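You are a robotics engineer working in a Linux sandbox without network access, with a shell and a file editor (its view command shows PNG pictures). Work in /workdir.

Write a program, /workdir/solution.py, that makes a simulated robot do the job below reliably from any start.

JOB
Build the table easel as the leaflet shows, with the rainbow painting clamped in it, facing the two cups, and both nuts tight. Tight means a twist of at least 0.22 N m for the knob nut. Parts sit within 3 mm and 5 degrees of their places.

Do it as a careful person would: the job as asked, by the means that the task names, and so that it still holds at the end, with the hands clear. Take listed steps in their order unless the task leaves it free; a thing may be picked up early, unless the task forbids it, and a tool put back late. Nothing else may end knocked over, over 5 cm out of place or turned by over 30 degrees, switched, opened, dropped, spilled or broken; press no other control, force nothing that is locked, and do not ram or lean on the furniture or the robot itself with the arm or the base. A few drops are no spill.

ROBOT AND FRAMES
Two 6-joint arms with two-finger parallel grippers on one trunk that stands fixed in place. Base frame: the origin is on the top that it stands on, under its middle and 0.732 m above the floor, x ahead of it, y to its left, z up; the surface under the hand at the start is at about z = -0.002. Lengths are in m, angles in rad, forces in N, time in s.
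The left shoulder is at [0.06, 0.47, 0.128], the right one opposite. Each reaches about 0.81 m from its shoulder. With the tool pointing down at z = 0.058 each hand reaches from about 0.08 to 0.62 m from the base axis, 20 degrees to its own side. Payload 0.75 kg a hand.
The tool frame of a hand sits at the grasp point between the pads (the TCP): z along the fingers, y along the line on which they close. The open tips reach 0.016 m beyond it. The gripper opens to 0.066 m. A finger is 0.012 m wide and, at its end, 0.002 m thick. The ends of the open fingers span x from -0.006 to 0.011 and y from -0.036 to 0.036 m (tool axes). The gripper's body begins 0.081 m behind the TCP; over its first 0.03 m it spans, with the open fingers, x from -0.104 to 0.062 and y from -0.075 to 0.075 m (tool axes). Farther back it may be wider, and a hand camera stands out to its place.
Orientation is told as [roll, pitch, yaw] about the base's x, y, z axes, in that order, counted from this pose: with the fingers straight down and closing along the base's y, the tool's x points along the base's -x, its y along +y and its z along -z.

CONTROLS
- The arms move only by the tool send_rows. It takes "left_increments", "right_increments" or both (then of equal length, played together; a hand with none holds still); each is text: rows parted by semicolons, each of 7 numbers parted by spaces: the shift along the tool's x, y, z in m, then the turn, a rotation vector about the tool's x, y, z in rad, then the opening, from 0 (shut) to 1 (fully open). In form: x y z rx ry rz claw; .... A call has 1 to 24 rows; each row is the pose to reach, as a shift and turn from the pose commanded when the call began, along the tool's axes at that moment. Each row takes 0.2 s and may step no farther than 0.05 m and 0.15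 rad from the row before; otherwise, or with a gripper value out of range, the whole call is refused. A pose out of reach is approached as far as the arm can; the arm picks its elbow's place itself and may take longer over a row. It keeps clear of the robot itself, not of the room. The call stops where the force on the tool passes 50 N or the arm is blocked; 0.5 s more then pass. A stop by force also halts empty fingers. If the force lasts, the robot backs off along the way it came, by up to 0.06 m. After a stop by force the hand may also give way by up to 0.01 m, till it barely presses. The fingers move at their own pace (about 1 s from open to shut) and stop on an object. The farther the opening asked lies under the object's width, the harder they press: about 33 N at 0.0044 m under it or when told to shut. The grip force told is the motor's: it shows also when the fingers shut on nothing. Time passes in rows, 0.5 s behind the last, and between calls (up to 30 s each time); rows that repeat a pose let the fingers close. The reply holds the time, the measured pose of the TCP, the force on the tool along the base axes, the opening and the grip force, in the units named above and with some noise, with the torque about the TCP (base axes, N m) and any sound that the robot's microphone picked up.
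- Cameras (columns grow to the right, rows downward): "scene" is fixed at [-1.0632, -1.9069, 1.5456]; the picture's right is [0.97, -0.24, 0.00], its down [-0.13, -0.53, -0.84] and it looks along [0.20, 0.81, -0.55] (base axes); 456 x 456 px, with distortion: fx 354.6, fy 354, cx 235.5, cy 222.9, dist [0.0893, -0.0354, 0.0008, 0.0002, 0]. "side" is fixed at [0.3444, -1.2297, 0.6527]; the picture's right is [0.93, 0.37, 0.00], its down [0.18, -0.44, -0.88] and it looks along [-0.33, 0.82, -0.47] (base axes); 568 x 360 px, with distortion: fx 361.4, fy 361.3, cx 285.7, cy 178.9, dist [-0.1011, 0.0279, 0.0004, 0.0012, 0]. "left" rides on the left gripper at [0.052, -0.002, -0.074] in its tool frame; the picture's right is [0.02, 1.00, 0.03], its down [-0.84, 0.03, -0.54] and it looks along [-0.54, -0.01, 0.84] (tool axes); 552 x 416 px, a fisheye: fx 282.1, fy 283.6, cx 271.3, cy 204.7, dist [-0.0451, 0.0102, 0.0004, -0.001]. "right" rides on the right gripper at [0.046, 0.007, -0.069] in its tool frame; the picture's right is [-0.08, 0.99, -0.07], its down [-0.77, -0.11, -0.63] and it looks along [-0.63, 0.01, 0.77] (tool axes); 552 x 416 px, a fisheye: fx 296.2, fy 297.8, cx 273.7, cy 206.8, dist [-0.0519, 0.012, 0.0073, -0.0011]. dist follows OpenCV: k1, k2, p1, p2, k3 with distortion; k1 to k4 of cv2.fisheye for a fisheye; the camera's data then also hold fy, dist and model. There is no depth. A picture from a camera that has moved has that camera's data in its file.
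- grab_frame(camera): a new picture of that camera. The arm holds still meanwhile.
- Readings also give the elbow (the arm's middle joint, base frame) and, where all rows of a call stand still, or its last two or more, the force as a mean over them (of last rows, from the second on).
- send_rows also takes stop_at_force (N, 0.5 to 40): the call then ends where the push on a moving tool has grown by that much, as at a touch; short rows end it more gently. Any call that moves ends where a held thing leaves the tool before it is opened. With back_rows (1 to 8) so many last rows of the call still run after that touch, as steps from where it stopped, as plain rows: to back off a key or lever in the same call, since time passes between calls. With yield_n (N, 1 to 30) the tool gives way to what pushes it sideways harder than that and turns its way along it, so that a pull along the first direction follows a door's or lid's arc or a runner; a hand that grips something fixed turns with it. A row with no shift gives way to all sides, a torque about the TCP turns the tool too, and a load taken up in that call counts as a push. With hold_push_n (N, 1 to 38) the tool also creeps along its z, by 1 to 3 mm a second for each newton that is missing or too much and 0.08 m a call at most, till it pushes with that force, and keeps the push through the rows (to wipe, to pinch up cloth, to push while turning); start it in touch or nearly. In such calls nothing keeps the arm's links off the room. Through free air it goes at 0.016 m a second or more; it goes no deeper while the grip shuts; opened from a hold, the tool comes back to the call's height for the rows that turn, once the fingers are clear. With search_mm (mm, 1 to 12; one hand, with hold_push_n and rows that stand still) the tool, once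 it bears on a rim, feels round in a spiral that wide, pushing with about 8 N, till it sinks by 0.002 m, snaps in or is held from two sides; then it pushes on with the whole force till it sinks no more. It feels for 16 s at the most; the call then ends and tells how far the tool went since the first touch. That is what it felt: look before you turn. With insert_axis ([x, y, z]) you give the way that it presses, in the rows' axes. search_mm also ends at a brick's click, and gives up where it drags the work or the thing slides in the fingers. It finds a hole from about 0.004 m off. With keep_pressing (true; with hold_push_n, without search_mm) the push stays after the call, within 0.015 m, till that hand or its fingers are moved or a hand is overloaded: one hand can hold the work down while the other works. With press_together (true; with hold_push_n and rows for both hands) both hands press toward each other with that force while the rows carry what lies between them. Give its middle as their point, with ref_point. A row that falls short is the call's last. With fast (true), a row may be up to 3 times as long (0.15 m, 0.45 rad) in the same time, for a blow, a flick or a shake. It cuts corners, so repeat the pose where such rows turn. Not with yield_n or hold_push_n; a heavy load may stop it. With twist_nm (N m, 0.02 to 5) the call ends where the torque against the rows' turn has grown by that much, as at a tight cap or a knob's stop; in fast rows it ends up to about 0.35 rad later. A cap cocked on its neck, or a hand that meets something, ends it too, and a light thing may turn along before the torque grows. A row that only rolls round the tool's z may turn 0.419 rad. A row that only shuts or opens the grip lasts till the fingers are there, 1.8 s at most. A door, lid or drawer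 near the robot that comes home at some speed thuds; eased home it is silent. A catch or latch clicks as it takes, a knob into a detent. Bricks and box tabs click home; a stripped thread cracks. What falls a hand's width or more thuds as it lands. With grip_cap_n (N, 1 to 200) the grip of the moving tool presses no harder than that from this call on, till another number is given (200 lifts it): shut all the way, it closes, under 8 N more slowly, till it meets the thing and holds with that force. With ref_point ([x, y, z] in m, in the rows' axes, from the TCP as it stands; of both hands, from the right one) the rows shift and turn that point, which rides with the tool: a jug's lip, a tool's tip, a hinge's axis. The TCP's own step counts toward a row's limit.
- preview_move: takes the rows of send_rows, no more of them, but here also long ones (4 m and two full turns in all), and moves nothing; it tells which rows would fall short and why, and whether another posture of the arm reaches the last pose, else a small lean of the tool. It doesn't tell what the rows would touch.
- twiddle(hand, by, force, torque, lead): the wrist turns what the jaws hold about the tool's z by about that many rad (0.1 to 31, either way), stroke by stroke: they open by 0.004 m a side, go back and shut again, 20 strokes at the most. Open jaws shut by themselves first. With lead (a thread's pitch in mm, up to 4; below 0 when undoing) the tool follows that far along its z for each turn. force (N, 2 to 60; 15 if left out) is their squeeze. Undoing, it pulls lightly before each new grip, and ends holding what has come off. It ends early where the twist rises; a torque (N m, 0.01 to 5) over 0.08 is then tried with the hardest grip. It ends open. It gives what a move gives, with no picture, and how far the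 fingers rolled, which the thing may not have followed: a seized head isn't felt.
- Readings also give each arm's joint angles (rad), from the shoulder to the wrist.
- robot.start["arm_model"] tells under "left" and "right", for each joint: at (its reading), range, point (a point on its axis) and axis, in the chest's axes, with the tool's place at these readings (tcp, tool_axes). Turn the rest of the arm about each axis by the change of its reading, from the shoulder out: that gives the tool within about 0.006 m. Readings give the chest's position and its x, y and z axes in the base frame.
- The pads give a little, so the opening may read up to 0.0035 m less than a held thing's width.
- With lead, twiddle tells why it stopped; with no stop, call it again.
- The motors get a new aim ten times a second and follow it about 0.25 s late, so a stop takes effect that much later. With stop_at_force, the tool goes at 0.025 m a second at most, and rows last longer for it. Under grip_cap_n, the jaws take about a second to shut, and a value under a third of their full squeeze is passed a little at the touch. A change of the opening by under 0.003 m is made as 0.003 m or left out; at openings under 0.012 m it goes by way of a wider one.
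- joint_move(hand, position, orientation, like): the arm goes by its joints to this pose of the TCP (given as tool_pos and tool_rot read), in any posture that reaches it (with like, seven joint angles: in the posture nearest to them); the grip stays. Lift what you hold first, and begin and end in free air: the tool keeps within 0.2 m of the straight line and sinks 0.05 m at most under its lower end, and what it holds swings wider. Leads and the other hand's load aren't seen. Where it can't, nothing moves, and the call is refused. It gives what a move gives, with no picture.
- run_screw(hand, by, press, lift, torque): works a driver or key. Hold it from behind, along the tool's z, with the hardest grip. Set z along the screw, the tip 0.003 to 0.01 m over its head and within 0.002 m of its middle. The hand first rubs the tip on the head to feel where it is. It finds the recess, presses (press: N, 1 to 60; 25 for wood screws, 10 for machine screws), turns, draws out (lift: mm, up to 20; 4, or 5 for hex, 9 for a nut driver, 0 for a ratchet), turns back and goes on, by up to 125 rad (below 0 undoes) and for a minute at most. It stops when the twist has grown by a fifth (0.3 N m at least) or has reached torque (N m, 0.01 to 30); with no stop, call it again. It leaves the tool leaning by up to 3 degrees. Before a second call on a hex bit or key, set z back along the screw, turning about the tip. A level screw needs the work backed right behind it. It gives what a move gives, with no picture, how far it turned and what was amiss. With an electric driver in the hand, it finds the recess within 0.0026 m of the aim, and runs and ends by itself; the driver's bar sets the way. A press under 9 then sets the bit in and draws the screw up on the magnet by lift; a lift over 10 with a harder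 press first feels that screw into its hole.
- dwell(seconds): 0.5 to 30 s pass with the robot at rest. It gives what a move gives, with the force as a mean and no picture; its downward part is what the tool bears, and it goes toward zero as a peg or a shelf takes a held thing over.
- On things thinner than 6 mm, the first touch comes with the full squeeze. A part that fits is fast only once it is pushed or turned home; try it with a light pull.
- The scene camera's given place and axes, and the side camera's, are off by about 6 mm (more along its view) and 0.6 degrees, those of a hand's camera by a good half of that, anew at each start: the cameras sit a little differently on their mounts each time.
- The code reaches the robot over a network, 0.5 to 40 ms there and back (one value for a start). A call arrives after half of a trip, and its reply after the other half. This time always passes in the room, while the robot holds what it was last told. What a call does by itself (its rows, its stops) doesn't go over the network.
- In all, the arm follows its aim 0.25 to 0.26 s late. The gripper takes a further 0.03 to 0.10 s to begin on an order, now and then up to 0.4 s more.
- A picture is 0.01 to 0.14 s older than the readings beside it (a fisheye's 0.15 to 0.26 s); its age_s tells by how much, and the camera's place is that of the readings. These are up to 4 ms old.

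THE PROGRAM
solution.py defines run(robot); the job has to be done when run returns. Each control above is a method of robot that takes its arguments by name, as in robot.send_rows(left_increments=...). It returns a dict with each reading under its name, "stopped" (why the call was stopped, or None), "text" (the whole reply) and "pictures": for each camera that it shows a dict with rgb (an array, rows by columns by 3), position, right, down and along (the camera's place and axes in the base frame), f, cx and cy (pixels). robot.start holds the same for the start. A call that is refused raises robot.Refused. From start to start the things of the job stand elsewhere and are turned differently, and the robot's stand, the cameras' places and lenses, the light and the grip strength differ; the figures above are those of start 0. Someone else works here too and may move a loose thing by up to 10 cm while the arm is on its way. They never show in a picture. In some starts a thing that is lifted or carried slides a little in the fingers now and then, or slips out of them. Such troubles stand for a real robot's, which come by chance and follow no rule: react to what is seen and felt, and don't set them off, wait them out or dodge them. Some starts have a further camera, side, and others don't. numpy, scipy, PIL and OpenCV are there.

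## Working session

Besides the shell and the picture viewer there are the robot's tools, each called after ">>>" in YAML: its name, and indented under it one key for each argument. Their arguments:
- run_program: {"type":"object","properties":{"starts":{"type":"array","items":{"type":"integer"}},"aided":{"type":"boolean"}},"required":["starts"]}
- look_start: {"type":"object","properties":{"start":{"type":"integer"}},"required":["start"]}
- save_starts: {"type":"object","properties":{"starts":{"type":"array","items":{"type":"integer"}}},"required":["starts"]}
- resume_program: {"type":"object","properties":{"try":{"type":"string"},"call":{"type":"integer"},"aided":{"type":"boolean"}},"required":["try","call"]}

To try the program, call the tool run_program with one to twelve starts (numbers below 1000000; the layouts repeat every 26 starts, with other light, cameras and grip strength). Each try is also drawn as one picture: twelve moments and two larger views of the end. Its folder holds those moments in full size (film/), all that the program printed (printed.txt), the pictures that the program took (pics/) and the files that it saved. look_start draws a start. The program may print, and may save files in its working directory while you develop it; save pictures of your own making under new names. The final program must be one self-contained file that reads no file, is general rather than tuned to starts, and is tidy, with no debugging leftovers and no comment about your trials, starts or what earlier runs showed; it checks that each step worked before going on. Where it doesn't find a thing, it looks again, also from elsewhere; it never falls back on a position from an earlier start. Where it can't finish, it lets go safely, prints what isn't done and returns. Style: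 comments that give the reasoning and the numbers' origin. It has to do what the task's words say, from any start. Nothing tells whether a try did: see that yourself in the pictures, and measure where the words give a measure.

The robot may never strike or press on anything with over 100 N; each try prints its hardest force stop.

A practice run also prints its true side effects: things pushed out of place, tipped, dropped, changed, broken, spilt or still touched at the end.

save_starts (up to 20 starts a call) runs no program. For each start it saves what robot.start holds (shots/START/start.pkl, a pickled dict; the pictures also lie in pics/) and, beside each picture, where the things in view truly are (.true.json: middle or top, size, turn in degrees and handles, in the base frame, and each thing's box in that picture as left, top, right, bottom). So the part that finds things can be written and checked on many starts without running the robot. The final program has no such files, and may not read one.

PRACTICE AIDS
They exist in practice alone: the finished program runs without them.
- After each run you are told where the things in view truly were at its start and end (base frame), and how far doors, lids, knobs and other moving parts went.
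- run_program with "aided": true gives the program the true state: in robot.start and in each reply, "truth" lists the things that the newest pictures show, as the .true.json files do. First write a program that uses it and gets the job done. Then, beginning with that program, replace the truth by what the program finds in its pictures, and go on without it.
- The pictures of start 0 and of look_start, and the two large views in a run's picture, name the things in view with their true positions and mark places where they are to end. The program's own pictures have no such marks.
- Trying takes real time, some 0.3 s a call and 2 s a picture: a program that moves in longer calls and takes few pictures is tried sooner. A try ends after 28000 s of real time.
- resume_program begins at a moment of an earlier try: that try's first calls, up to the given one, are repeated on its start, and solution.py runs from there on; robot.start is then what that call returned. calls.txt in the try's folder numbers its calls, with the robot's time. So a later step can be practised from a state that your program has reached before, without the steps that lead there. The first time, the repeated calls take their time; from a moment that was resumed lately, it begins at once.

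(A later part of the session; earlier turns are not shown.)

```bash
cd /workdir && wc -l src/* && ls tools exp | head -80
```

```text
   134 src/a_geom.py
    83 src/b_kin.py
   141 src/c_solids.py
    66 src/d_parts.py
   208 src/e_belief.py
   329 src/f_vision.py
   208 src/g_find.py
   178 src/h_arm.py
   126 src/i_space.py
   278 src/j_plan.py
   160 src/k_look.py
   211 src/l_hand.py
   274 src/m_job.py
  2396 total
exp:
cal4.py
common.py
e1.py
e2.py
e3.py
e4.py
e5.py
e6.py
j1.py
j2.py
j3.py
j4.py
j5.py
j6.py
old_kin.py
phys.py
s1.py

tools:
build.py
dev.py
ed.py
hooks.py
lg
lgs
lq
mk.sh
mo.py
off.py
py
res
sheet.py
truth.py
view.py
why.py
```

```bash
cd /workdir && cat src/j_plan.py
```

```text
# ----------------------------------------------------------------------------
# The kinds of parts: how they lie, where they are held, and where they go
# ----------------------------------------------------------------------------

def ring(count, axis=Z):
    return [turn(axis * 2 * math.pi * i / count) for i in range(count)]


class Kind:
    """rests: how such a part usually lies. alike: turns that leave it the same. guides: its points that
    have to meet their counterparts, in mm. pinches: point, closing axis, width, the side that the fingers
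    come from (or any), and a cost. From that side the tips end 7 mm past the point, however the hand leans.
    """

    def __init__(self, name, shape, rests, alike, guides, pinches):
        self.name, self.shape, self.alike, self.guides = name, shape, np.array(alike), np.array(guides) * MM
        self.rests = [Rest(shape, *rest) for rest in rests]
        grasps = {}
        for (point, closing, width, side, cost), same, sign in itertools.product(pinches, alike, (1, -1)):
            square = pose(frame(np.roll(closing, 1), np.cross(sign * closing, np.roll(closing, 1))))
            for tool in ring(24, closing) @ square:
                across, _, ahead = -side @ tool[:3, :3]
                if ahead > -0.01:
                    T = same @ moved(tool, (point + side * (7 * ahead + 6 * abs(across) - 7)) * MM)
                    grasps[(T.round(5) + 0.0).tobytes()] = T, width * MM, cost
        self.pads, self.widths, self.costs = [np.array(column) for column in zip(*grasps.values())]

    def grasps(self, size):
        """The tool's pose in the part's axes for each grasp."""
        return scaled(self.pads, size) @ shift(*-PAD)

    def openings(self, size):
        return np.minimum(self.widths * size + 12 * MM, OPEN)


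def scaled(T, size):
    T = np.array(T)
    T[..., :3, 3] *= size
    return T


FLAT, SAME, ANY = (0.3, 0.3), ring(1), np.zeros(3)
ENDS_AND_FACES = [a @ b for a in ring(2) for b in ring(2, X)]
MIDDLE, HOLES = [(0, 0, 0)], [(x, 0, 0) for x in POSTS]
KINDS = {kind.name: kind for kind in (
    Kind("base", BASE, [(Z,)], SAME, MIDDLE,
         [((x, y, z), X, 22, Z, cost) for x in (-89.25, 89.25) for y, z, cost in ((54, 13, 0), (-75, 23, 1))]),
    Kind("clamp bar", CLAMP_BAR, [(Z, -1, (3, 5))], SAME, HOLES,
         [((x, -13, 9), Y, 54, Z, abs(x) / 100) for x in (0, -22, 22, -42, 42, -72, 72)]),
    Kind("ledge", LEDGE, [(Z,)], SAME, HOLES,
         [((x, 1.5, 24), Y, 25, Z, abs(x) / 40) for x in (0, -30, 30, -56, 56, -66, 66, -76, 76)]),
    Kind("upright", UPRIGHT, [(X, 14, (4, 3)), (X, 2, (4, 3))], ring(2), MIDDLE,
         [(2 * side + z * Z, closing, width, side, abs(z - 115) / 50)
          for z in (100, 115, 135, 160) for closing, width, side in ((Y, 14, ANY), (X, 20, Y))]),
    Kind("foot rail", FOOT_RAIL, [(Z, 0, FLAT, 2)], ENDS_AND_FACES, HOLES,
         [((x, 0, 1.5), Y, 32, Z, x / 60) for x in (0, 30, 56, 66, 76)] + [((0, 4, 0), Z, 16, Y, 0)]),
    Kind("painting", PAINTING, [(Z, 5, (4, 1)), (Y, 2, (3, 4), 2), (-Y, 2, (3, 4))], SAME, [(x, 0, -51) for x in POSTS],
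         [((x, 0, z), Y, 16, ANY, abs(x) / 100) for x in (0, -26, 26, -52, 52) for z in (-40, 0, 40) if z or abs(x) > 50]),
    Kind("head rail", HEAD_RAIL, [(Z, 0, FLAT, 2)], ENDS_AND_FACES, HOLES,
         [((x, 0, 3.3), Y, 26, Z, x / 100) for x in (0, 20, 38)] + [((0, 3, 0), Z, 12, Y, 0)]),
    Kind("nut", NUT, [(Z, 0, FLAT, 0)], ring(12), [(0, 0, -7)], [((0, 0, 3), Y, 30, Z, 0)]),
    Kind("cup", CUP, [(Z, 0, FLAT, 0)], ring(12), MIDDLE, [((0, 0, 22), Y, 36, ANY, 0)]),
    # The tips have to pass a peg's axis, but stay above the rails of its cradle, 5 mm below that.
    Kind("peg", PEG, [(X, 8, (1.5, 1))], ring(24), [(0, 0, 19)], [((4.2, 0, -13), Y, 16, X, 0)]),
)}


class Part(Thing):
    def __init__(self, belief, kind):
        super().__init__(belief, kind.name, kind.shape)
        self.kind, self.seat, self.missed = kind, None, False

    def fall(self):
        """Till it has been seen again, a part that was lost counts as lying right below."""
        self.put(Rest(self.shape, self.T[2, :3]).at(self.body.middle[:2], 0, self.belief.size), spread(20, 20))


class Seat:
    """A part's place on the base, in mm, and the play that it has there. It goes in along way for depth mm.

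    narrows are the stages that it has to pass before it may be let go: how far in each one ends, and how far
    toward the easel's back to aim in it. hosts are the seats of the parts that its guides meet (without any,
    that is the base). The uprights stand loosely and lean, and each seat goes along with its hosts.
    """

    def __init__(self, base, name, place, depth, narrows, hosts=(), way=-Z, R=None, play=0.6, thread=0):
        self.base, self.kind, self.local, self.play = base, KINDS[name], pose(R, np.array(place) * MM), play
        self.length, self.narrows, self.hosts, self.local_way = depth * MM, np.array(narrows) * MM, hosts, way
        self.part, self.checked = None, False
        self.thread, self.strokes = thread * MM, 0       # the most that is left to screw down; it is 0 once tight

    @property
    def ideal(self):
        return self.base.T @ scaled(self.local, self.base.belief.size)

    @property
    def way(self):
        return self.base.T[:3, :3] @ self.local_way

    @property
    def depth(self):
        return self.length * self.base.belief.size

    def guides(self, T):
        return apply(T, self.kind.guides * self.base.belief.size)

    @property
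    def T(self):
        if not self.hosts:
            return self.ideal
        ideal = self.guides(self.ideal)
        real = np.array([apply(host.part.T @ inv(host.ideal), point) for host, point in zip(self.hosts, ideal)])
        return nudged(self.ideal, np.r_[(real - ideal).mean(0), skew(ideal, real - ideal) * Z])

    def jacobian(self):
        J, points = self.base.jacobian(), self.guides(self.ideal)
        if not self.hosts:
            return J
        moves = np.array([twists(shift(*-point))[:3] @ (host.part.jacobian() - J) for host, point in zip(self.hosts, points)])
        return J + twists(shift(*points.mean(0))) @ np.vstack([moves.mean(0), np.outer(Z, skew(points, moves))])

    def before(self, distance):
        """The part's pose this far short of home."""
        seat = copy.copy(self)
        seat.local = moved(self.local, -distance / self.base.belief.size * self.local_way)
        return seat.T

    def expect(self, distance):
        """Take the part to be this far short of home. Its far ends may be 1.5 mm off, and a nut anywhere on its thread."""
        play = spread(self.play + self.thread / (3 * MM) * Z, 1.5 * MM / self.kind.shape.radius / DEG)
        self.part.put(self.before(distance), play, self)

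    def offset(self):
        """How far the part is short of home, how far it is off the way in, and how far it is turned."""
        off = gap(self.part.T, self.T)
        return off[:3] @ self.way, norm(np.cross(off[:3], self.way)), norm(off[3:])


def skew(points, moves):
    """How far the line from the first point to the last turns about z when they move a little."""
    span = points[-1] - points[0]
    return np.cross(Z, span) @ (moves[-1] - moves[0]) / max(span @ span, 1e-9)


def leaflet_steps(base):
    """The seats, step by step. Each height follows from the parts below it."""
    tip, peg, shoulder = SOCKET_FLOOR + np.array([STUD_TIP, PEG_HOLE, SHOULDER])
    ledge = peg + 8
    groove, clamp = ledge + 14, ledge + 14 + 102
    past_shoulders = [(tip - shoulder + 10, 0)]
    past_wall_then_lip = [(5, -2), (14, 2)]       # the groove is only 2 mm wider than the painting is thick
    uprights = [Seat(base, "upright", (x, 0, SOCKET_FLOOR), BEAM_TOP - SOCKET_FLOOR, [(10, 0)], play=0.3) for x in POSTS]
    shelf = [Seat(base, "ledge", (0, 0, ledge), tip - ledge, past_shoulders, uprights)]
    steps = [uprights,
             [Seat(base, "foot rail", (0, 0, BEAM_TOP + 8), tip - BEAM_TOP, past_shoulders, uprights)],
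             [Seat(base, "peg", (72 * side, 0, peg), 19, [(12, 0)], [upright], -side * X, frame(-side * X, Z), (0.5, 0.5, 1.5))
              for side, upright in zip((-1, 1), uprights)],
             shelf,
             [Seat(base, "painting", (0, -20, groove + 51), 18, past_wall_then_lip, shelf * 2, play=(1.5, 1, 0.5))],
             [Seat(base, "clamp bar", (0, 0, clamp), tip - clamp, past_shoulders, uprights)],
             [Seat(base, "head rail", (0, 0, shoulder + 6), tip - shoulder, [(10, 0)], uprights)],
             [Seat(base, "nut", (x, 0, shoulder + 19), tip - shoulder - 12, [(5, 0)], [upright], thread=THREAD)
              for x, upright in zip(POSTS, uprights)],
             [Seat(base, "cup", (x, y, RECESS_FLOOR), TRAY_TOP - RECESS_FLOOR, [(5, 0)]) for x, y in RECESSES]]
    return {seats[0].kind.name: seats for seats in steps}


STANDOFF = 30 * MM      # free moves begin and end this far from a grasp or a seat


def strain(margin):
    """The cost of working this near to a joint's limit."""
    return np.where(margin > 0.04, 0.05 / np.maximum(margin, 0.04), np.inf)


def cheapest(costs):
    return np.unravel_index(costs.argmin(), costs.shape)


def withdrawal(T):
    """The way by which open fingers leave a part: back along the tool, and up."""
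    return unit(Z - T[..., :3, 2])


class Handling:
    """Which arm takes a part and how, and where it has to be set down on the way to be taken anew.

    Costs are tables by arm and grasp; infinite means that it can't be done. The grasps are those of the
    part's kind, unless other poses of the tool (in the part's axes) and an opening are given.
    """

    def __init__(self, part, arms, ground, grasps=None, opening=0.0):
        self.part, self.arms, self.ground, self.size = part, arms, ground, part.belief.size
        self.grasps, self.openings, costs = part.kind.grasps(self.size), part.kind.openings(self.size), part.kind.costs
        if grasps is not None:
            self.grasps, self.openings, costs = grasps, np.full(len(grasps), opening), np.zeros(len(grasps))
        self.spaces = [Space(arm, ground, but=[part], other_arm=False) for arm in arms]
        body, self.holding = Body(part.shape, np.eye(4), self.size), np.tile(costs, (len(arms), 1)).astype(float)
        for (a, arm), g in itertools.product(enumerate(arms), range(len(self.grasps))):
            balls = arm.hand_balls(self.openings[g])
            if (body.distance(apply(self.grasps[g], balls[:, :3])) < balls[:, 3] + 1 * MM).any():
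                self.holding[a, g] = np.inf

    def at(self, poses, shifts, allowed=None):
        """Costs of holding the part at each of these poses and at these shifts from it, and of letting go there."""
        allowed = np.isfinite(self.holding if allowed is None else self.holding + allowed)
        costs = np.full((len(poses), *allowed.shape), np.inf)
        for (a, space), opening in itertools.product(enumerate(self.spaces), set(self.openings)):
            g = np.flatnonzero(allowed[a] & (self.openings == opening))
            if not len(g):
                continue
            tools = (np.array(poses)[:, None] @ self.grasps[g]).reshape(-1, 4, 4)
            _, first, same = np.unique(tools.reshape(-1, 16).round(4) + 0.0, axis=0, return_index=True, return_inverse=True)
            tools = np.array([tools[first]] * (len(shifts) + 3))
            tools[3:, :, :3, 3] += np.array(shifts)[:, None]
            tools[1:3, :, :3, 3] += np.multiply.outer([0.4 * STANDOFF, STANDOFF], withdrawal(tools[0]))
            postures, margin = space.arm.postures(tools)
            cost = strain(margin.min(0)) + np.where(np.ptp(postures, axis=0).max(1) > 2, np.inf, 0)
            gaps = np.full(len(cost), 1.0)
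            for stage in postures:
                k = np.flatnonzero(np.isfinite(cost) & (gaps > 1.2 * MM))
                if len(k):
                    gaps[k] = np.minimum(gaps[k], space.clearance(stage[k], opening, reaching_in=True))
            cost += np.where(gaps > 1.2 * MM, 1 * MM / np.maximum(gaps, MM), np.inf)
            lack = -space.arm.kin.elbow_room(tools[0])
            for k in np.flatnonzero(np.isfinite(cost) & (lack > 0)):
                cost[k] += lack[k] / (20 * MM) if space.arm.allowed(postures[0, k], opening) else np.inf
            costs[:, a, g] = cost[same.ravel()].reshape(len(poses), -1)
        return costs

    def slant(self, poses):
        """On the table, a grasp from straight above is the surest."""
        return 1 + (np.array(poses)[:, None] @ self.grasps)[:, None, :, 2, 2]

    def on_table(self, T, allowed=None):
        return (self.at([T], [1.5 * STANDOFF * Z], allowed) + self.slant([T]))[0]

    def in_seat(self, seat, allowed=None):
        """Costs for each of the part's alike poses in a seat."""
        back = np.linspace(0, seat.depth + STANDOFF, 3 + int(seat.depth / 0.03))[1:]
        return self.at(seat.T @ self.part.kind.alike, np.outer(back, -seat.way), allowed)

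    def spots(self, random, keep_out=()):
        """Poses in which the part could be set down, and the costs of holding it there going by reach alone."""
        chart, part = self.ground.chart, self.part
        points = np.dstack([chart.grid, np.zeros(chart.grid.shape[:2])])
        room = self.ground.room
        for body in [*part.belief.bodies(but=[part]), *keep_out]:
            room = np.minimum(room, body.distance(points + min(body.middle[2], 15 * MM) * Z))
        free = chart.grid[(room > 20 * MM) & (points[..., 0] > 0.05) & (points[..., 0] < 0.55) & (abs(points[..., 1]) < 0.5)]
        rests = [Rest(part.shape, rest.R[2]) for rest in part.kind.rests]
        poses = np.array([rests[i % len(rests)].at(xy, random.uniform(0, 2 * math.pi), self.size)
                          for i, xy in enumerate(random.choice(free, 3000))])
        outline = part.shape.sparse * self.size @ poses[:, :3, :3].transpose(0, 2, 1) + poses[:, None, :3, 3]
        room = chart.read(room, outline).min(1)
        k = np.flatnonzero(room > 12 * MM)[:500]
        costs = np.full((len(k), *self.holding.shape), np.inf)
        for a, arm in enumerate(self.arms):
            tools, balls = poses[k, None] @ self.grasps, arm.hand_balls(OPEN)
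            ok = np.isfinite(self.holding[a]) & (tools[..., 2, 2] < 0.1)
            ok[ok] = (tools[ok][:, 2, :3] @ balls[:, :3].T + tools[ok][:, 2, 3:] - balls[:, 3]).min(1) > 1.2 * MM
            costs[:, a][ok] = strain(np.minimum(*[arm.postures(shift(z=up) @ tools[ok])[1] for up in (0, 0.06)]) - 0.04)
        far = np.linalg.norm(poses[k, :2, 3] - part.T[:2, 3], axis=1)
        return poses[k], costs + self.slant(poses[k]) + (15 * MM / room[k] + far)[:, None, None]

    def onward(self, spots, finish):
        """For each spot, the cost of going on from it, given the costs of finishing with each grasp."""
        return (spots + self.holding + finish).min((1, 2)) + 3      # each setting down counts as a poor grasp

    def roomy(self, poses, costs):
        """The cheapest of these spots at which the hand has room, and its costs."""
        for k in np.argsort(costs.min((1, 2)))[:60]:
            checked = costs[k] + self.on_table(poses[k], costs[k]) / 100
            if checked.min() < costs[k].min() + 1:
                return poses[k], checked
        raise Trouble(f"there is no way to move the {self.part.name}")
```

```bash
cd /workdir && cat src/k_look.py src/l_hand.py
```

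```text
# ----------------------------------------------------------------------------
# Moving about and looking
# ----------------------------------------------------------------------------

PAIRS = ("upright", "nut", "cup", "peg")
AT_REST = ((0.1, 0.05), (3, 3))       # mm and degrees by which a part may have moved: hardly, or by a nudge
PARKED = -20       # degrees: turned outward, an arm is out of the other's way
# Inward turn, reach, height, tilt and roll of the first pictures: a near ring and a far one. The hands
# stay as high as they start, and roll so that the fingers don't hide the same things each time.
SURVEY = ([(inward, 0.2, 0.28, -20, roll) for inward, roll in ((-35, 0), (10, 20), (50, -20), (92, 0))]
          + [(inward, 0.33, 0.29, -3, roll) for inward, roll in ((80, 20), (55, -20), (28, 20), (0, -20), (-28, 0))])


class Bench:
    """The robot at its table, and all that it knows of what lies there."""

    def __init__(self, robot):
        self.belief, self.ground, self.random = Belief(), Ground(), np.random.default_rng(0)
        self.arms = [Arm(robot, self.belief, side) for side in ("left", "right")]
        self.arms[1].other, self.arms[0].other = self.arms
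        self.parts = [Part(self.belief, kind) for kind in KINDS.values() for _ in range(1 + (kind.name in PAIRS))]
        self.base = self.parts[0]
        self.belief.fixed = [Body(shape, shift(*arm.kin.shoulder[:2])) for arm in self.arms for shape in (ARM_PLATE, ARM_COLUMN)]
        self.belief.fixed += [Body(MAST, np.eye(4)), Body(WALL, np.eye(4))]

    def go(self, arm, posture):
        arm.regain_aim()
        for margin in (20 * MM, 12 * MM, 5 * MM):
            path = Space(arm, self.ground).path(arm.posture, posture, margin, self.random)
            if path:
                arm.trim = np.zeros(6)
                return arm.follow(path, 0.7 if arm.load else 1)
        raise Trouble(f"the {arm.side} arm finds no clear way")

    def park(self, arm):
        if travel(arm.posture, arm.above(PARKED)) > 0.1:
            self.go(arm, arm.above(PARKED))

    def view(self, points, distance, arms=None, **wishes):
        """A picture of these points, taken by the nearer free hand that can get at them."""
        free = arms or [arm for arm in self.arms if not arm.load]
        for farther, arm in itertools.product((1, 1.3, 1.7), sorted(free, key=lambda a: norm(points.mean(0) - a.kin.shoulder))):
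            space = Space(arm, self.ground, other_arm=bool(arm.other.load))
            for posture in space.viewpoints(points, farther * distance, self.random, **wishes)[:1]:
                if not arm.other.load:
                    self.park(arm.other)
                self.go(arm, posture)
                if arm.opening < OPEN:
                    arm.grip(OPEN)
                return arm.picture()
        raise Trouble("no hand finds a place to look from")

    def track(self, picture, part, slack=AT_REST):
        """Fit a part where it is thought to be; failing that, allow for ever more movement (mm, degrees).

        Tells how well it fits, or None if the picture shows too little of it.
        """
        before, best = self.belief.save(), (0, None)
        for i, (mm, degrees) in enumerate(slack):
            part.may_have_moved(mm, degrees)
            fit = Fit(picture, part)
            if fit.count < 12 and i == 0:
                return None
            # The least movement that explains the picture is the likeliest.
            quality = fit.quality and fit.quality * fit.colour_match() - 0.04 * i - 0.1 * max(0, norm(fit.x) - 4)
            LOG("  fit", part.name, mm, fit.count, round(quality, 2), round(norm(fit.x), 1), level=2)
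            if quality > best[0]:
                fit.accept()
                best = quality, self.belief.save()
            self.belief.restore(before)
            if quality > 0.8:
                break
        if best[0] > 0.5:
            self.belief.restore(best[1])
        return best[0]

    def review(self, picture, but=()):
        """Fit the parts nearby: they tell where the camera is. A loose one that is missing is sought round its place."""
        for part in self.parts:
            if part.known and part not in but and part is not picture.arm.other.load and prominence(picture, part.body) > 0.5:
                quality = self.track(picture, part, AT_REST[:1 if part.seat else 2])
                if quality is not None and quality < 0.35 and part.parent is None and prominence(picture, part.body) > 2:
                    middle = part.body.middle[:2]
                    part.missed = not self.detect(part, [picture], middle - 0.13, middle + 0.13, 0.66)
                    LOG("missing", part.name, round(quality, 2), part.missed, (part.body.middle[:2] - middle) * 1e3)

    def unsettle(self):
        """After the easel has been touched, its parts may be anywhere within their play."""
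        self.base.may_have_moved(1, 0.7)
        for part in self.parts:
            if part.seat and part.parent is part.seat:
                part.seat.expect(max(part.seat.offset()[0], 0) if part.seat.thread or not part.seat.checked else 0)

    def detect(self, part, pictures, low=BENCH[0], high=BENCH[1], least=0.58):
        chart = Chart(pictures, np.maximum(low, BENCH[0]), np.minimum(high, BENCH[1]))
        candidates = [c for rest in part.kind.rests for c in chart.candidates(rest, self.belief.size, 8)]
        return choose(part, sorted(candidates, key=lambda c: -c[0])[:12], pictures, least=least)

    def survey(self):
        """Find everything, and learn the arms' errors from seeing the same parts in many postures."""
        for arm in self.arms:
            self.park(arm)
        pictures = []
        for arm in self.arms:
            for place in SURVEY:
                self.go(arm, arm.above(*place))
                pictures.append(arm.picture())
            learn_camera(arm, pictures[-len(SURVEY):])
        # Till the errors are known the pictures disagree by centimetres, so the base is sought in each alone.
        rest, unlearnt = self.base.kind.rests[0], self.belief.cov.copy()
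        candidates = [c for picture in pictures for c in Chart([picture], *BENCH, 6 * MM).candidates(rest, 1, 2)]
        if not choose(self.base, sorted(candidates, key=lambda c: -c[0])[:8], pictures, mm=30):
            raise Trouble("the base is nowhere to be seen")
        # That first step was too large for a linear filter: keep where it led, but learn the certainty anew.
        self.belief.cov = unlearnt
        rest.put(self.base, self.base.T, 30, 8)
        examine(self.base, pictures, 10)
        self.belief.fixed += find_leaflets(pictures)
        for part in self.parts[1:]:
            self.detect(part, pictures)
        self.ground.update(pictures, self.belief.bodies())
        for arm in self.arms:
            eyes = []
            for _ in range(4):
                picture = self.view(self.base.body.world(BASE.sparse), 0.22, [arm], unlike=eyes)
                self.review(picture)
                eyes.append(picture.eye)

    def inspect(self, part):
        """Look at a loose part from close by. If it has been moved, or was never found, search for it."""
        part.missed = False
        if part.known:
            middle, distance = part.body.middle, 0.1 + part.shape.radius
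            picture = self.view(part.body.world(part.shape.sparse), distance, elevation=(45, 85))
            self.review(picture, but=[part])
            # From afar a part's two ends can be mixed up, so other poses get their chance too.
            quality = self.track(picture, part) or 0
            if self.detect(part, [picture], middle[:2] - 0.06, middle[:2] + 0.06, max(0.6, quality + 0.04)) or quality > 0.6:
                return
            LOG("lost", part.name, quality)
        self.search(part)

    def search(self, part):
        """Look round where the part was last, then all over the table."""
        places = [np.array([x, y, 0]) for y in np.linspace(-0.56, 0.56, 6) for x in (0.13, 0.35, 0.57)]
        last = part.body.middle * [1, 1, 0]
        places = [last] * 3 * part.known + sorted(places, key=lambda place: norm(place - last))
        part.known, pictures = False, []
        for place in places:
            patch = place + 0.1 * np.array([[x, y, 0.2] for x in (-1, 0, 1) for y in (-1, 0, 1)])
            try:
                pictures.append(self.view(patch, 0.24, elevation=(50, 88), unlike=[p.eye for p in pictures[-2:]]))
            except Trouble:
                continue
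            self.review(pictures[-1])
            if self.detect(part, pictures[-3:], place[:2] - 0.25, place[:2] + 0.25):
                return
        raise Trouble(f"a {part.name} is nowhere to be seen")


# ----------------------------------------------------------------------------
# Taking, setting down and fitting parts
# ----------------------------------------------------------------------------

IN_HAND = ((0.7, 0.7), (5, 8), (8, 30))      # mm and degrees by which a held part may have slid


class Fitter(Bench):
    setbacks = 0       # how often the step in hand has failed

    def handling(self, part, *custom):
        """After a setback the costs are shaken up, so that the same thing isn't tried again and again."""
        handling = Handling(part, self.arms, self.ground, *custom)
        handling.holding += self.random.uniform(0, 0.5 * min(self.setbacks, 4), handling.holding.shape)
        return handling

    def reach(self, arm, part, hold, opening, out, beyond=0.0, push=4 * MM):
        """Bring the tool to a pose on a part, looking twice more on the way in. Tells how far short it stopped."""
        self.park(arm.other)
        arm.grip(opening)
        self.go(arm, arm.postures(moved(part.T @ hold, STANDOFF * out))[0])
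        for _ in range(2):
            picture = arm.picture()
            self.review(picture, but=[part])
            quality = self.track(picture, part, AT_REST[:1 if part.seat else 2])
            if quality is not None and quality < 0.4 and not part.seat:
                raise Trouble(f"the {part.name} is no longer where it was")
            start = moved(part.T @ hold, STANDOFF * out)
            if max(arm.miss(start, [PAD], out)) > 2 * MM:
                arm.settle(start, -out, [PAD], 1 * MM)
        arm.release = opening
        return STANDOFF - arm.glide(start, -out, STANDOFF + beyond, 8 * MM, push)

    def take(self, arm, part, grasp):
        size = self.belief.size
        hold = part.kind.grasps(size)[grasp]
        LOG("take", arm.side, part.name, part.kind.pads[grasp][:3, 3] * 1e3, hold[:3, 2], hold[:3, 0])
        if self.reach(arm, part, hold, part.kind.openings(size)[grasp], withdrawal(part.T @ hold)) < 3 * MM:
            arm.shut()
        LOG("gone", gap(part.T @ hold, arm.T) * 1e3, "width", round(arm.width * 1e3, 1))
        # The pads give by up to 3.5 mm.
        if not -4.5 * MM < arm.width - part.kind.widths[grasp] * size < 1 * MM:
            raise Trouble(f"the fingers didn't close on the {part.name}")
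        # Closing centres the part between the pads and squares it to them.
        pad = hold @ shift(*PAD)
        actual = pad @ small(gap(np.eye(4), inv(part.T @ pad) @ arm.T @ shift(*PAD)) * [1, 0, 1, 0, 1, 0])
        part.put(arm.T @ shift(*PAD) @ inv(actual), spread((1.5, 0.3, 1.5), (1.5, 2, 1), actual), arm)
        arm.load = part

    def pick_up(self, part, costs):
        """Lift a part off the table by the cheapest grasp. Tells the arm."""
        a, grasp = cheapest(costs)
        arm = self.arms[a]
        self.take(arm, part, grasp)
        arm.straight(moved(arm.T, 1.5 * STANDOFF * Z))
        self.check_hold(arm)
        return arm

    def check_hold(self, arm, picture=None):
        picture = picture or arm.picture()
        self.review(picture, but=[arm.load])
        return self.track(picture, arm.load, IN_HAND)

    def let_go(self, arm):
        """Open the hand and draw it back."""
        opening, arm.load, arm.release = arm.release, None, None
        arm.wish = arm.posture      # take the push off first, or the hand would spring forward
        arm.grip(opening)
        arm.straight(moved(arm.T, STANDOFF * withdrawal(arm.T)), 0.2)

    def set_down(self, arm, T):
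        part = arm.load
        self.go(arm, arm.postures(moved(T, 1.5 * STANDOFF * Z) @ inv(part.value))[0])
        self.check_hold(arm)
        start = moved(T, 10 * MM * Z) @ inv(part.value)
        arm.settle(start, -Z, [PAD], 2 * MM)
        arm.glide(start, -Z, 11 * MM, 4 * MM, push=3 * MM)
        Rest(part.shape, T[2, :3]).put(part, T, 3, 3)
        self.let_go(arm)

    def put_aside(self, arm):
        """Set down what the hand holds, however it holds it."""
        self.park(arm.other)
        handling = self.handling(arm.load, arm.load.kind.alike @ inv(arm.load.value), arm.release)
        handling.holding[self.arms.index(arm.other)] = np.inf
        self.set_down(arm, handling.roomy(*handling.spots(self.random))[0])

    def shift_part(self, handling, poses, costs):
        spot, costs = handling.roomy(poses, costs)
        self.set_down(self.pick_up(handling.part, costs), spot)

    def fetch(self, seats):
        """Take up the part, with the grasp, that suits one of these seats best. Tells the arm and the seat."""
        kind = seats[0].kind
        loose = [part for part in self.parts if part.kind is kind and not part.seat]
        if not any(part.known for part in loose):
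            self.search(loose[0])
        # Of two alike parts, the one farther in goes first, and to the seat that is farther from the other one.
        known = sorted((part for part in loose if part.known), key=lambda part: abs(part.T[1, 3]))
        part = known[self.setbacks // 2 % len(known)]
        seat = max(seats, key=lambda seat: sum(norm(gap(seat.T, other.T)[:3]) for other in known if other is not part))
        for _ in range(5):
            self.inspect(part)
            handling = self.handling(part)
            here = handling.on_table(part.T) + handling.holding
            finish = handling.in_seat(seat).min(0)
            poses, spots = handling.spots(self.random)
            onward = handling.onward(spots, finish)
            for _ in range(2):
                onward = np.minimum(onward, handling.onward(spots, (spots + onward[:, None, None]).min(0)))
            direct, by_table = here + finish, here + spots + onward[:, None, None]
            LOG("fetch", part.name, "direct", direct.min(), "by table", by_table.min(), "here", here.min(), "finish", finish.min())
            if direct.min() < by_table.min():
                return self.pick_up(part, direct), seat
            self.shift_part(handling, poses, by_table)
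        raise Trouble(f"no grasp of the {part.name} suits its place")

    def doubt(self, part, seat):
        """How unsure it is, across the way in, where a held part's guides are against what they are to meet."""
        across, doubts = np.eye(3) - np.outer(seat.way, seat.way), []
        for point, host in zip(seat.guides(seat.before(seat.depth)), [host.part for host in seat.hosts] or [self.base]):
            A = across @ twists(shift(*-point))[:3] @ (part.jacobian() - host.jacobian())
            doubts.append(math.sqrt(np.trace(A @ self.belief.cov @ A.T)))
        return max(doubts)

    def watch(self, arm, seat, eyes):
        """Have the other hand look at the held part and its seat together: then the arms' errors drop out."""
        mouth = seat.guides(seat.before(seat.depth))
        points = (mouth[:, None] + 14 * MM * np.vstack([np.eye(3), -np.eye(3)])).reshape(-1, 3)
        picture = self.view(points, 0.11 + norm(mouth[-1] - mouth[0]) / 3, elevation=(5, 70), unlike=eyes[-2:])
        eyes.append(picture.eye)
        self.check_hold(arm, picture)

    def carry(self, arm, seat):
        """Bring the held part before its seat, in that one of its alike poses which suits the arm best."""
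        part, space = arm.load, Space(arm, self.ground, but=[arm.load], other_arm=False)
        stages = np.array([seat.before(back) for back in np.linspace(0, seat.depth + STANDOFF, 6)])
        postures, margin = arm.postures(stages[:, None] @ part.kind.alike @ inv(part.value))
        # The balls that stand for the hand are up to 2 mm stouter than it is.
        gaps = np.min([space.clearance(stage, arm.release, reaching_in=True) for stage in postures], 0) + 2 * MM
        costs = strain(margin.min(0) + 0.03) + np.where(gaps > 0, 2 * MM / (abs(gaps) + 0.2 * MM), np.inf)
        if not np.isfinite(costs.min()):
            raise Trouble(f"as it is held now, the {part.name} can't be put in")
        part.relabel(inv(part.kind.alike[costs.argmin()]))
        self.go(arm, postures[-1, costs.argmin()])

    def insert(self, arm, seat):
        """Put the held part into its seat. Where it meets an edge on the way, back off and look again."""
        def tool(back, aside=0.0):
            return moved(seat.before(back), aside * self.base.T[:3, 1]) @ inv(part.value)

        self.carry(arm, seat)
        part, eyes, run_up = arm.load, [], 5 * MM
        for _ in range(6):
            self.check_hold(arm)
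            for look in range(5):
                guides = seat.guides(part.value)
                across, along = arm.miss(tool(seat.depth + run_up), guides, seat.way)
                LOG("insert miss", round(across * 1e3, 1), round(along * 1e3, 1), "doubt", round(self.doubt(part, seat) * 1e3, 2))
                if self.base.missed:
                    self.inspect(self.base)
                    across = np.inf
                if across > 15 * MM:
                    self.park(arm.other)
                    self.carry(arm, seat)
                    guides = seat.guides(part.value)
                if across > 0.7 * MM or along > 3 * MM:
                    arm.settle(tool(seat.depth + run_up), seat.way, guides, (0.5 if look else 1.5) * MM)
                if look and across < 3 * MM and self.doubt(part, seat) < (0.4 + 0.15 * look) * MM:
                    break
                self.watch(arm, seat, eyes)
            for end, aside in seat.narrows * self.belief.size:
                gone = arm.glide(tool(seat.depth, aside), seat.way, end, 3 * MM, push=6 * MM)
                LOG("entered", round(gone * 1e3, 1), "of", round(end * 1e3, 1))
                if gone < end - 1 * MM:
                    break
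            else:
                part.seat, seat.part, seat.checked = seat, part, False
                arm.glide(tool(0, aside / 2), seat.way, 1 * MM, 8 * MM)
                LOG("short", np.array(seat.offset()) * 1e3)
                return self.leave(arm)
            LOG("blocked at", gap(seat.before(seat.depth), part.T) * 1e3, DEV['reply'][arm.side + '_contact_force'], arm.other.picture() and '')
            arm.straight(tool(seat.depth + run_up), 0.1)
            self.unsettle()
        raise Trouble(f"the {part.name} doesn't go in")

    def leave(self, arm):
        """Let go of a part that has gone in."""
        arm.load.seat.expect(max(arm.load.seat.offset()[0], 0))
        self.unsettle()
        self.let_go(arm)

    def press(self, seat):
        """Push a peg home with the shut fingertips."""
        end = PEG.low[2] * self.belief.size * Z
        tools = np.array([pose(rot(a * Z) @ rot(lean * DEG * X), end - 3 * MM * Z) @ roll @ shift(*-TIP)
                          for a in np.arange(16) * math.pi / 8 for lean in (20, 35, 50) for roll in ring(2)])
        handling = self.handling(seat.part, tools)
        costs = handling.at([seat.part.T], [-STANDOFF * seat.way])[0] + handling.holding
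        if not np.isfinite(costs.min()):
            raise Trouble("no hand can get at the peg")
        a, k = cheapest(costs)
        LOG("press", self.arms[a].side, tools[k][:3, 2], costs.min())
        # The tips start 3 mm off the peg, and go on to 2.5 mm beyond where it should end, as the upright yields.
        self.reach(self.arms[a], seat.part, tools[k], 0.0, -seat.way, seat.offset()[0] + 5.5 * MM, push=7 * MM)
        self.arms[a].straight(moved(self.arms[a].T, -6 * MM * seat.way), 0.1)
        self.let_go(self.arms[a])
        seat.expect(0)
        self.unsettle()
```

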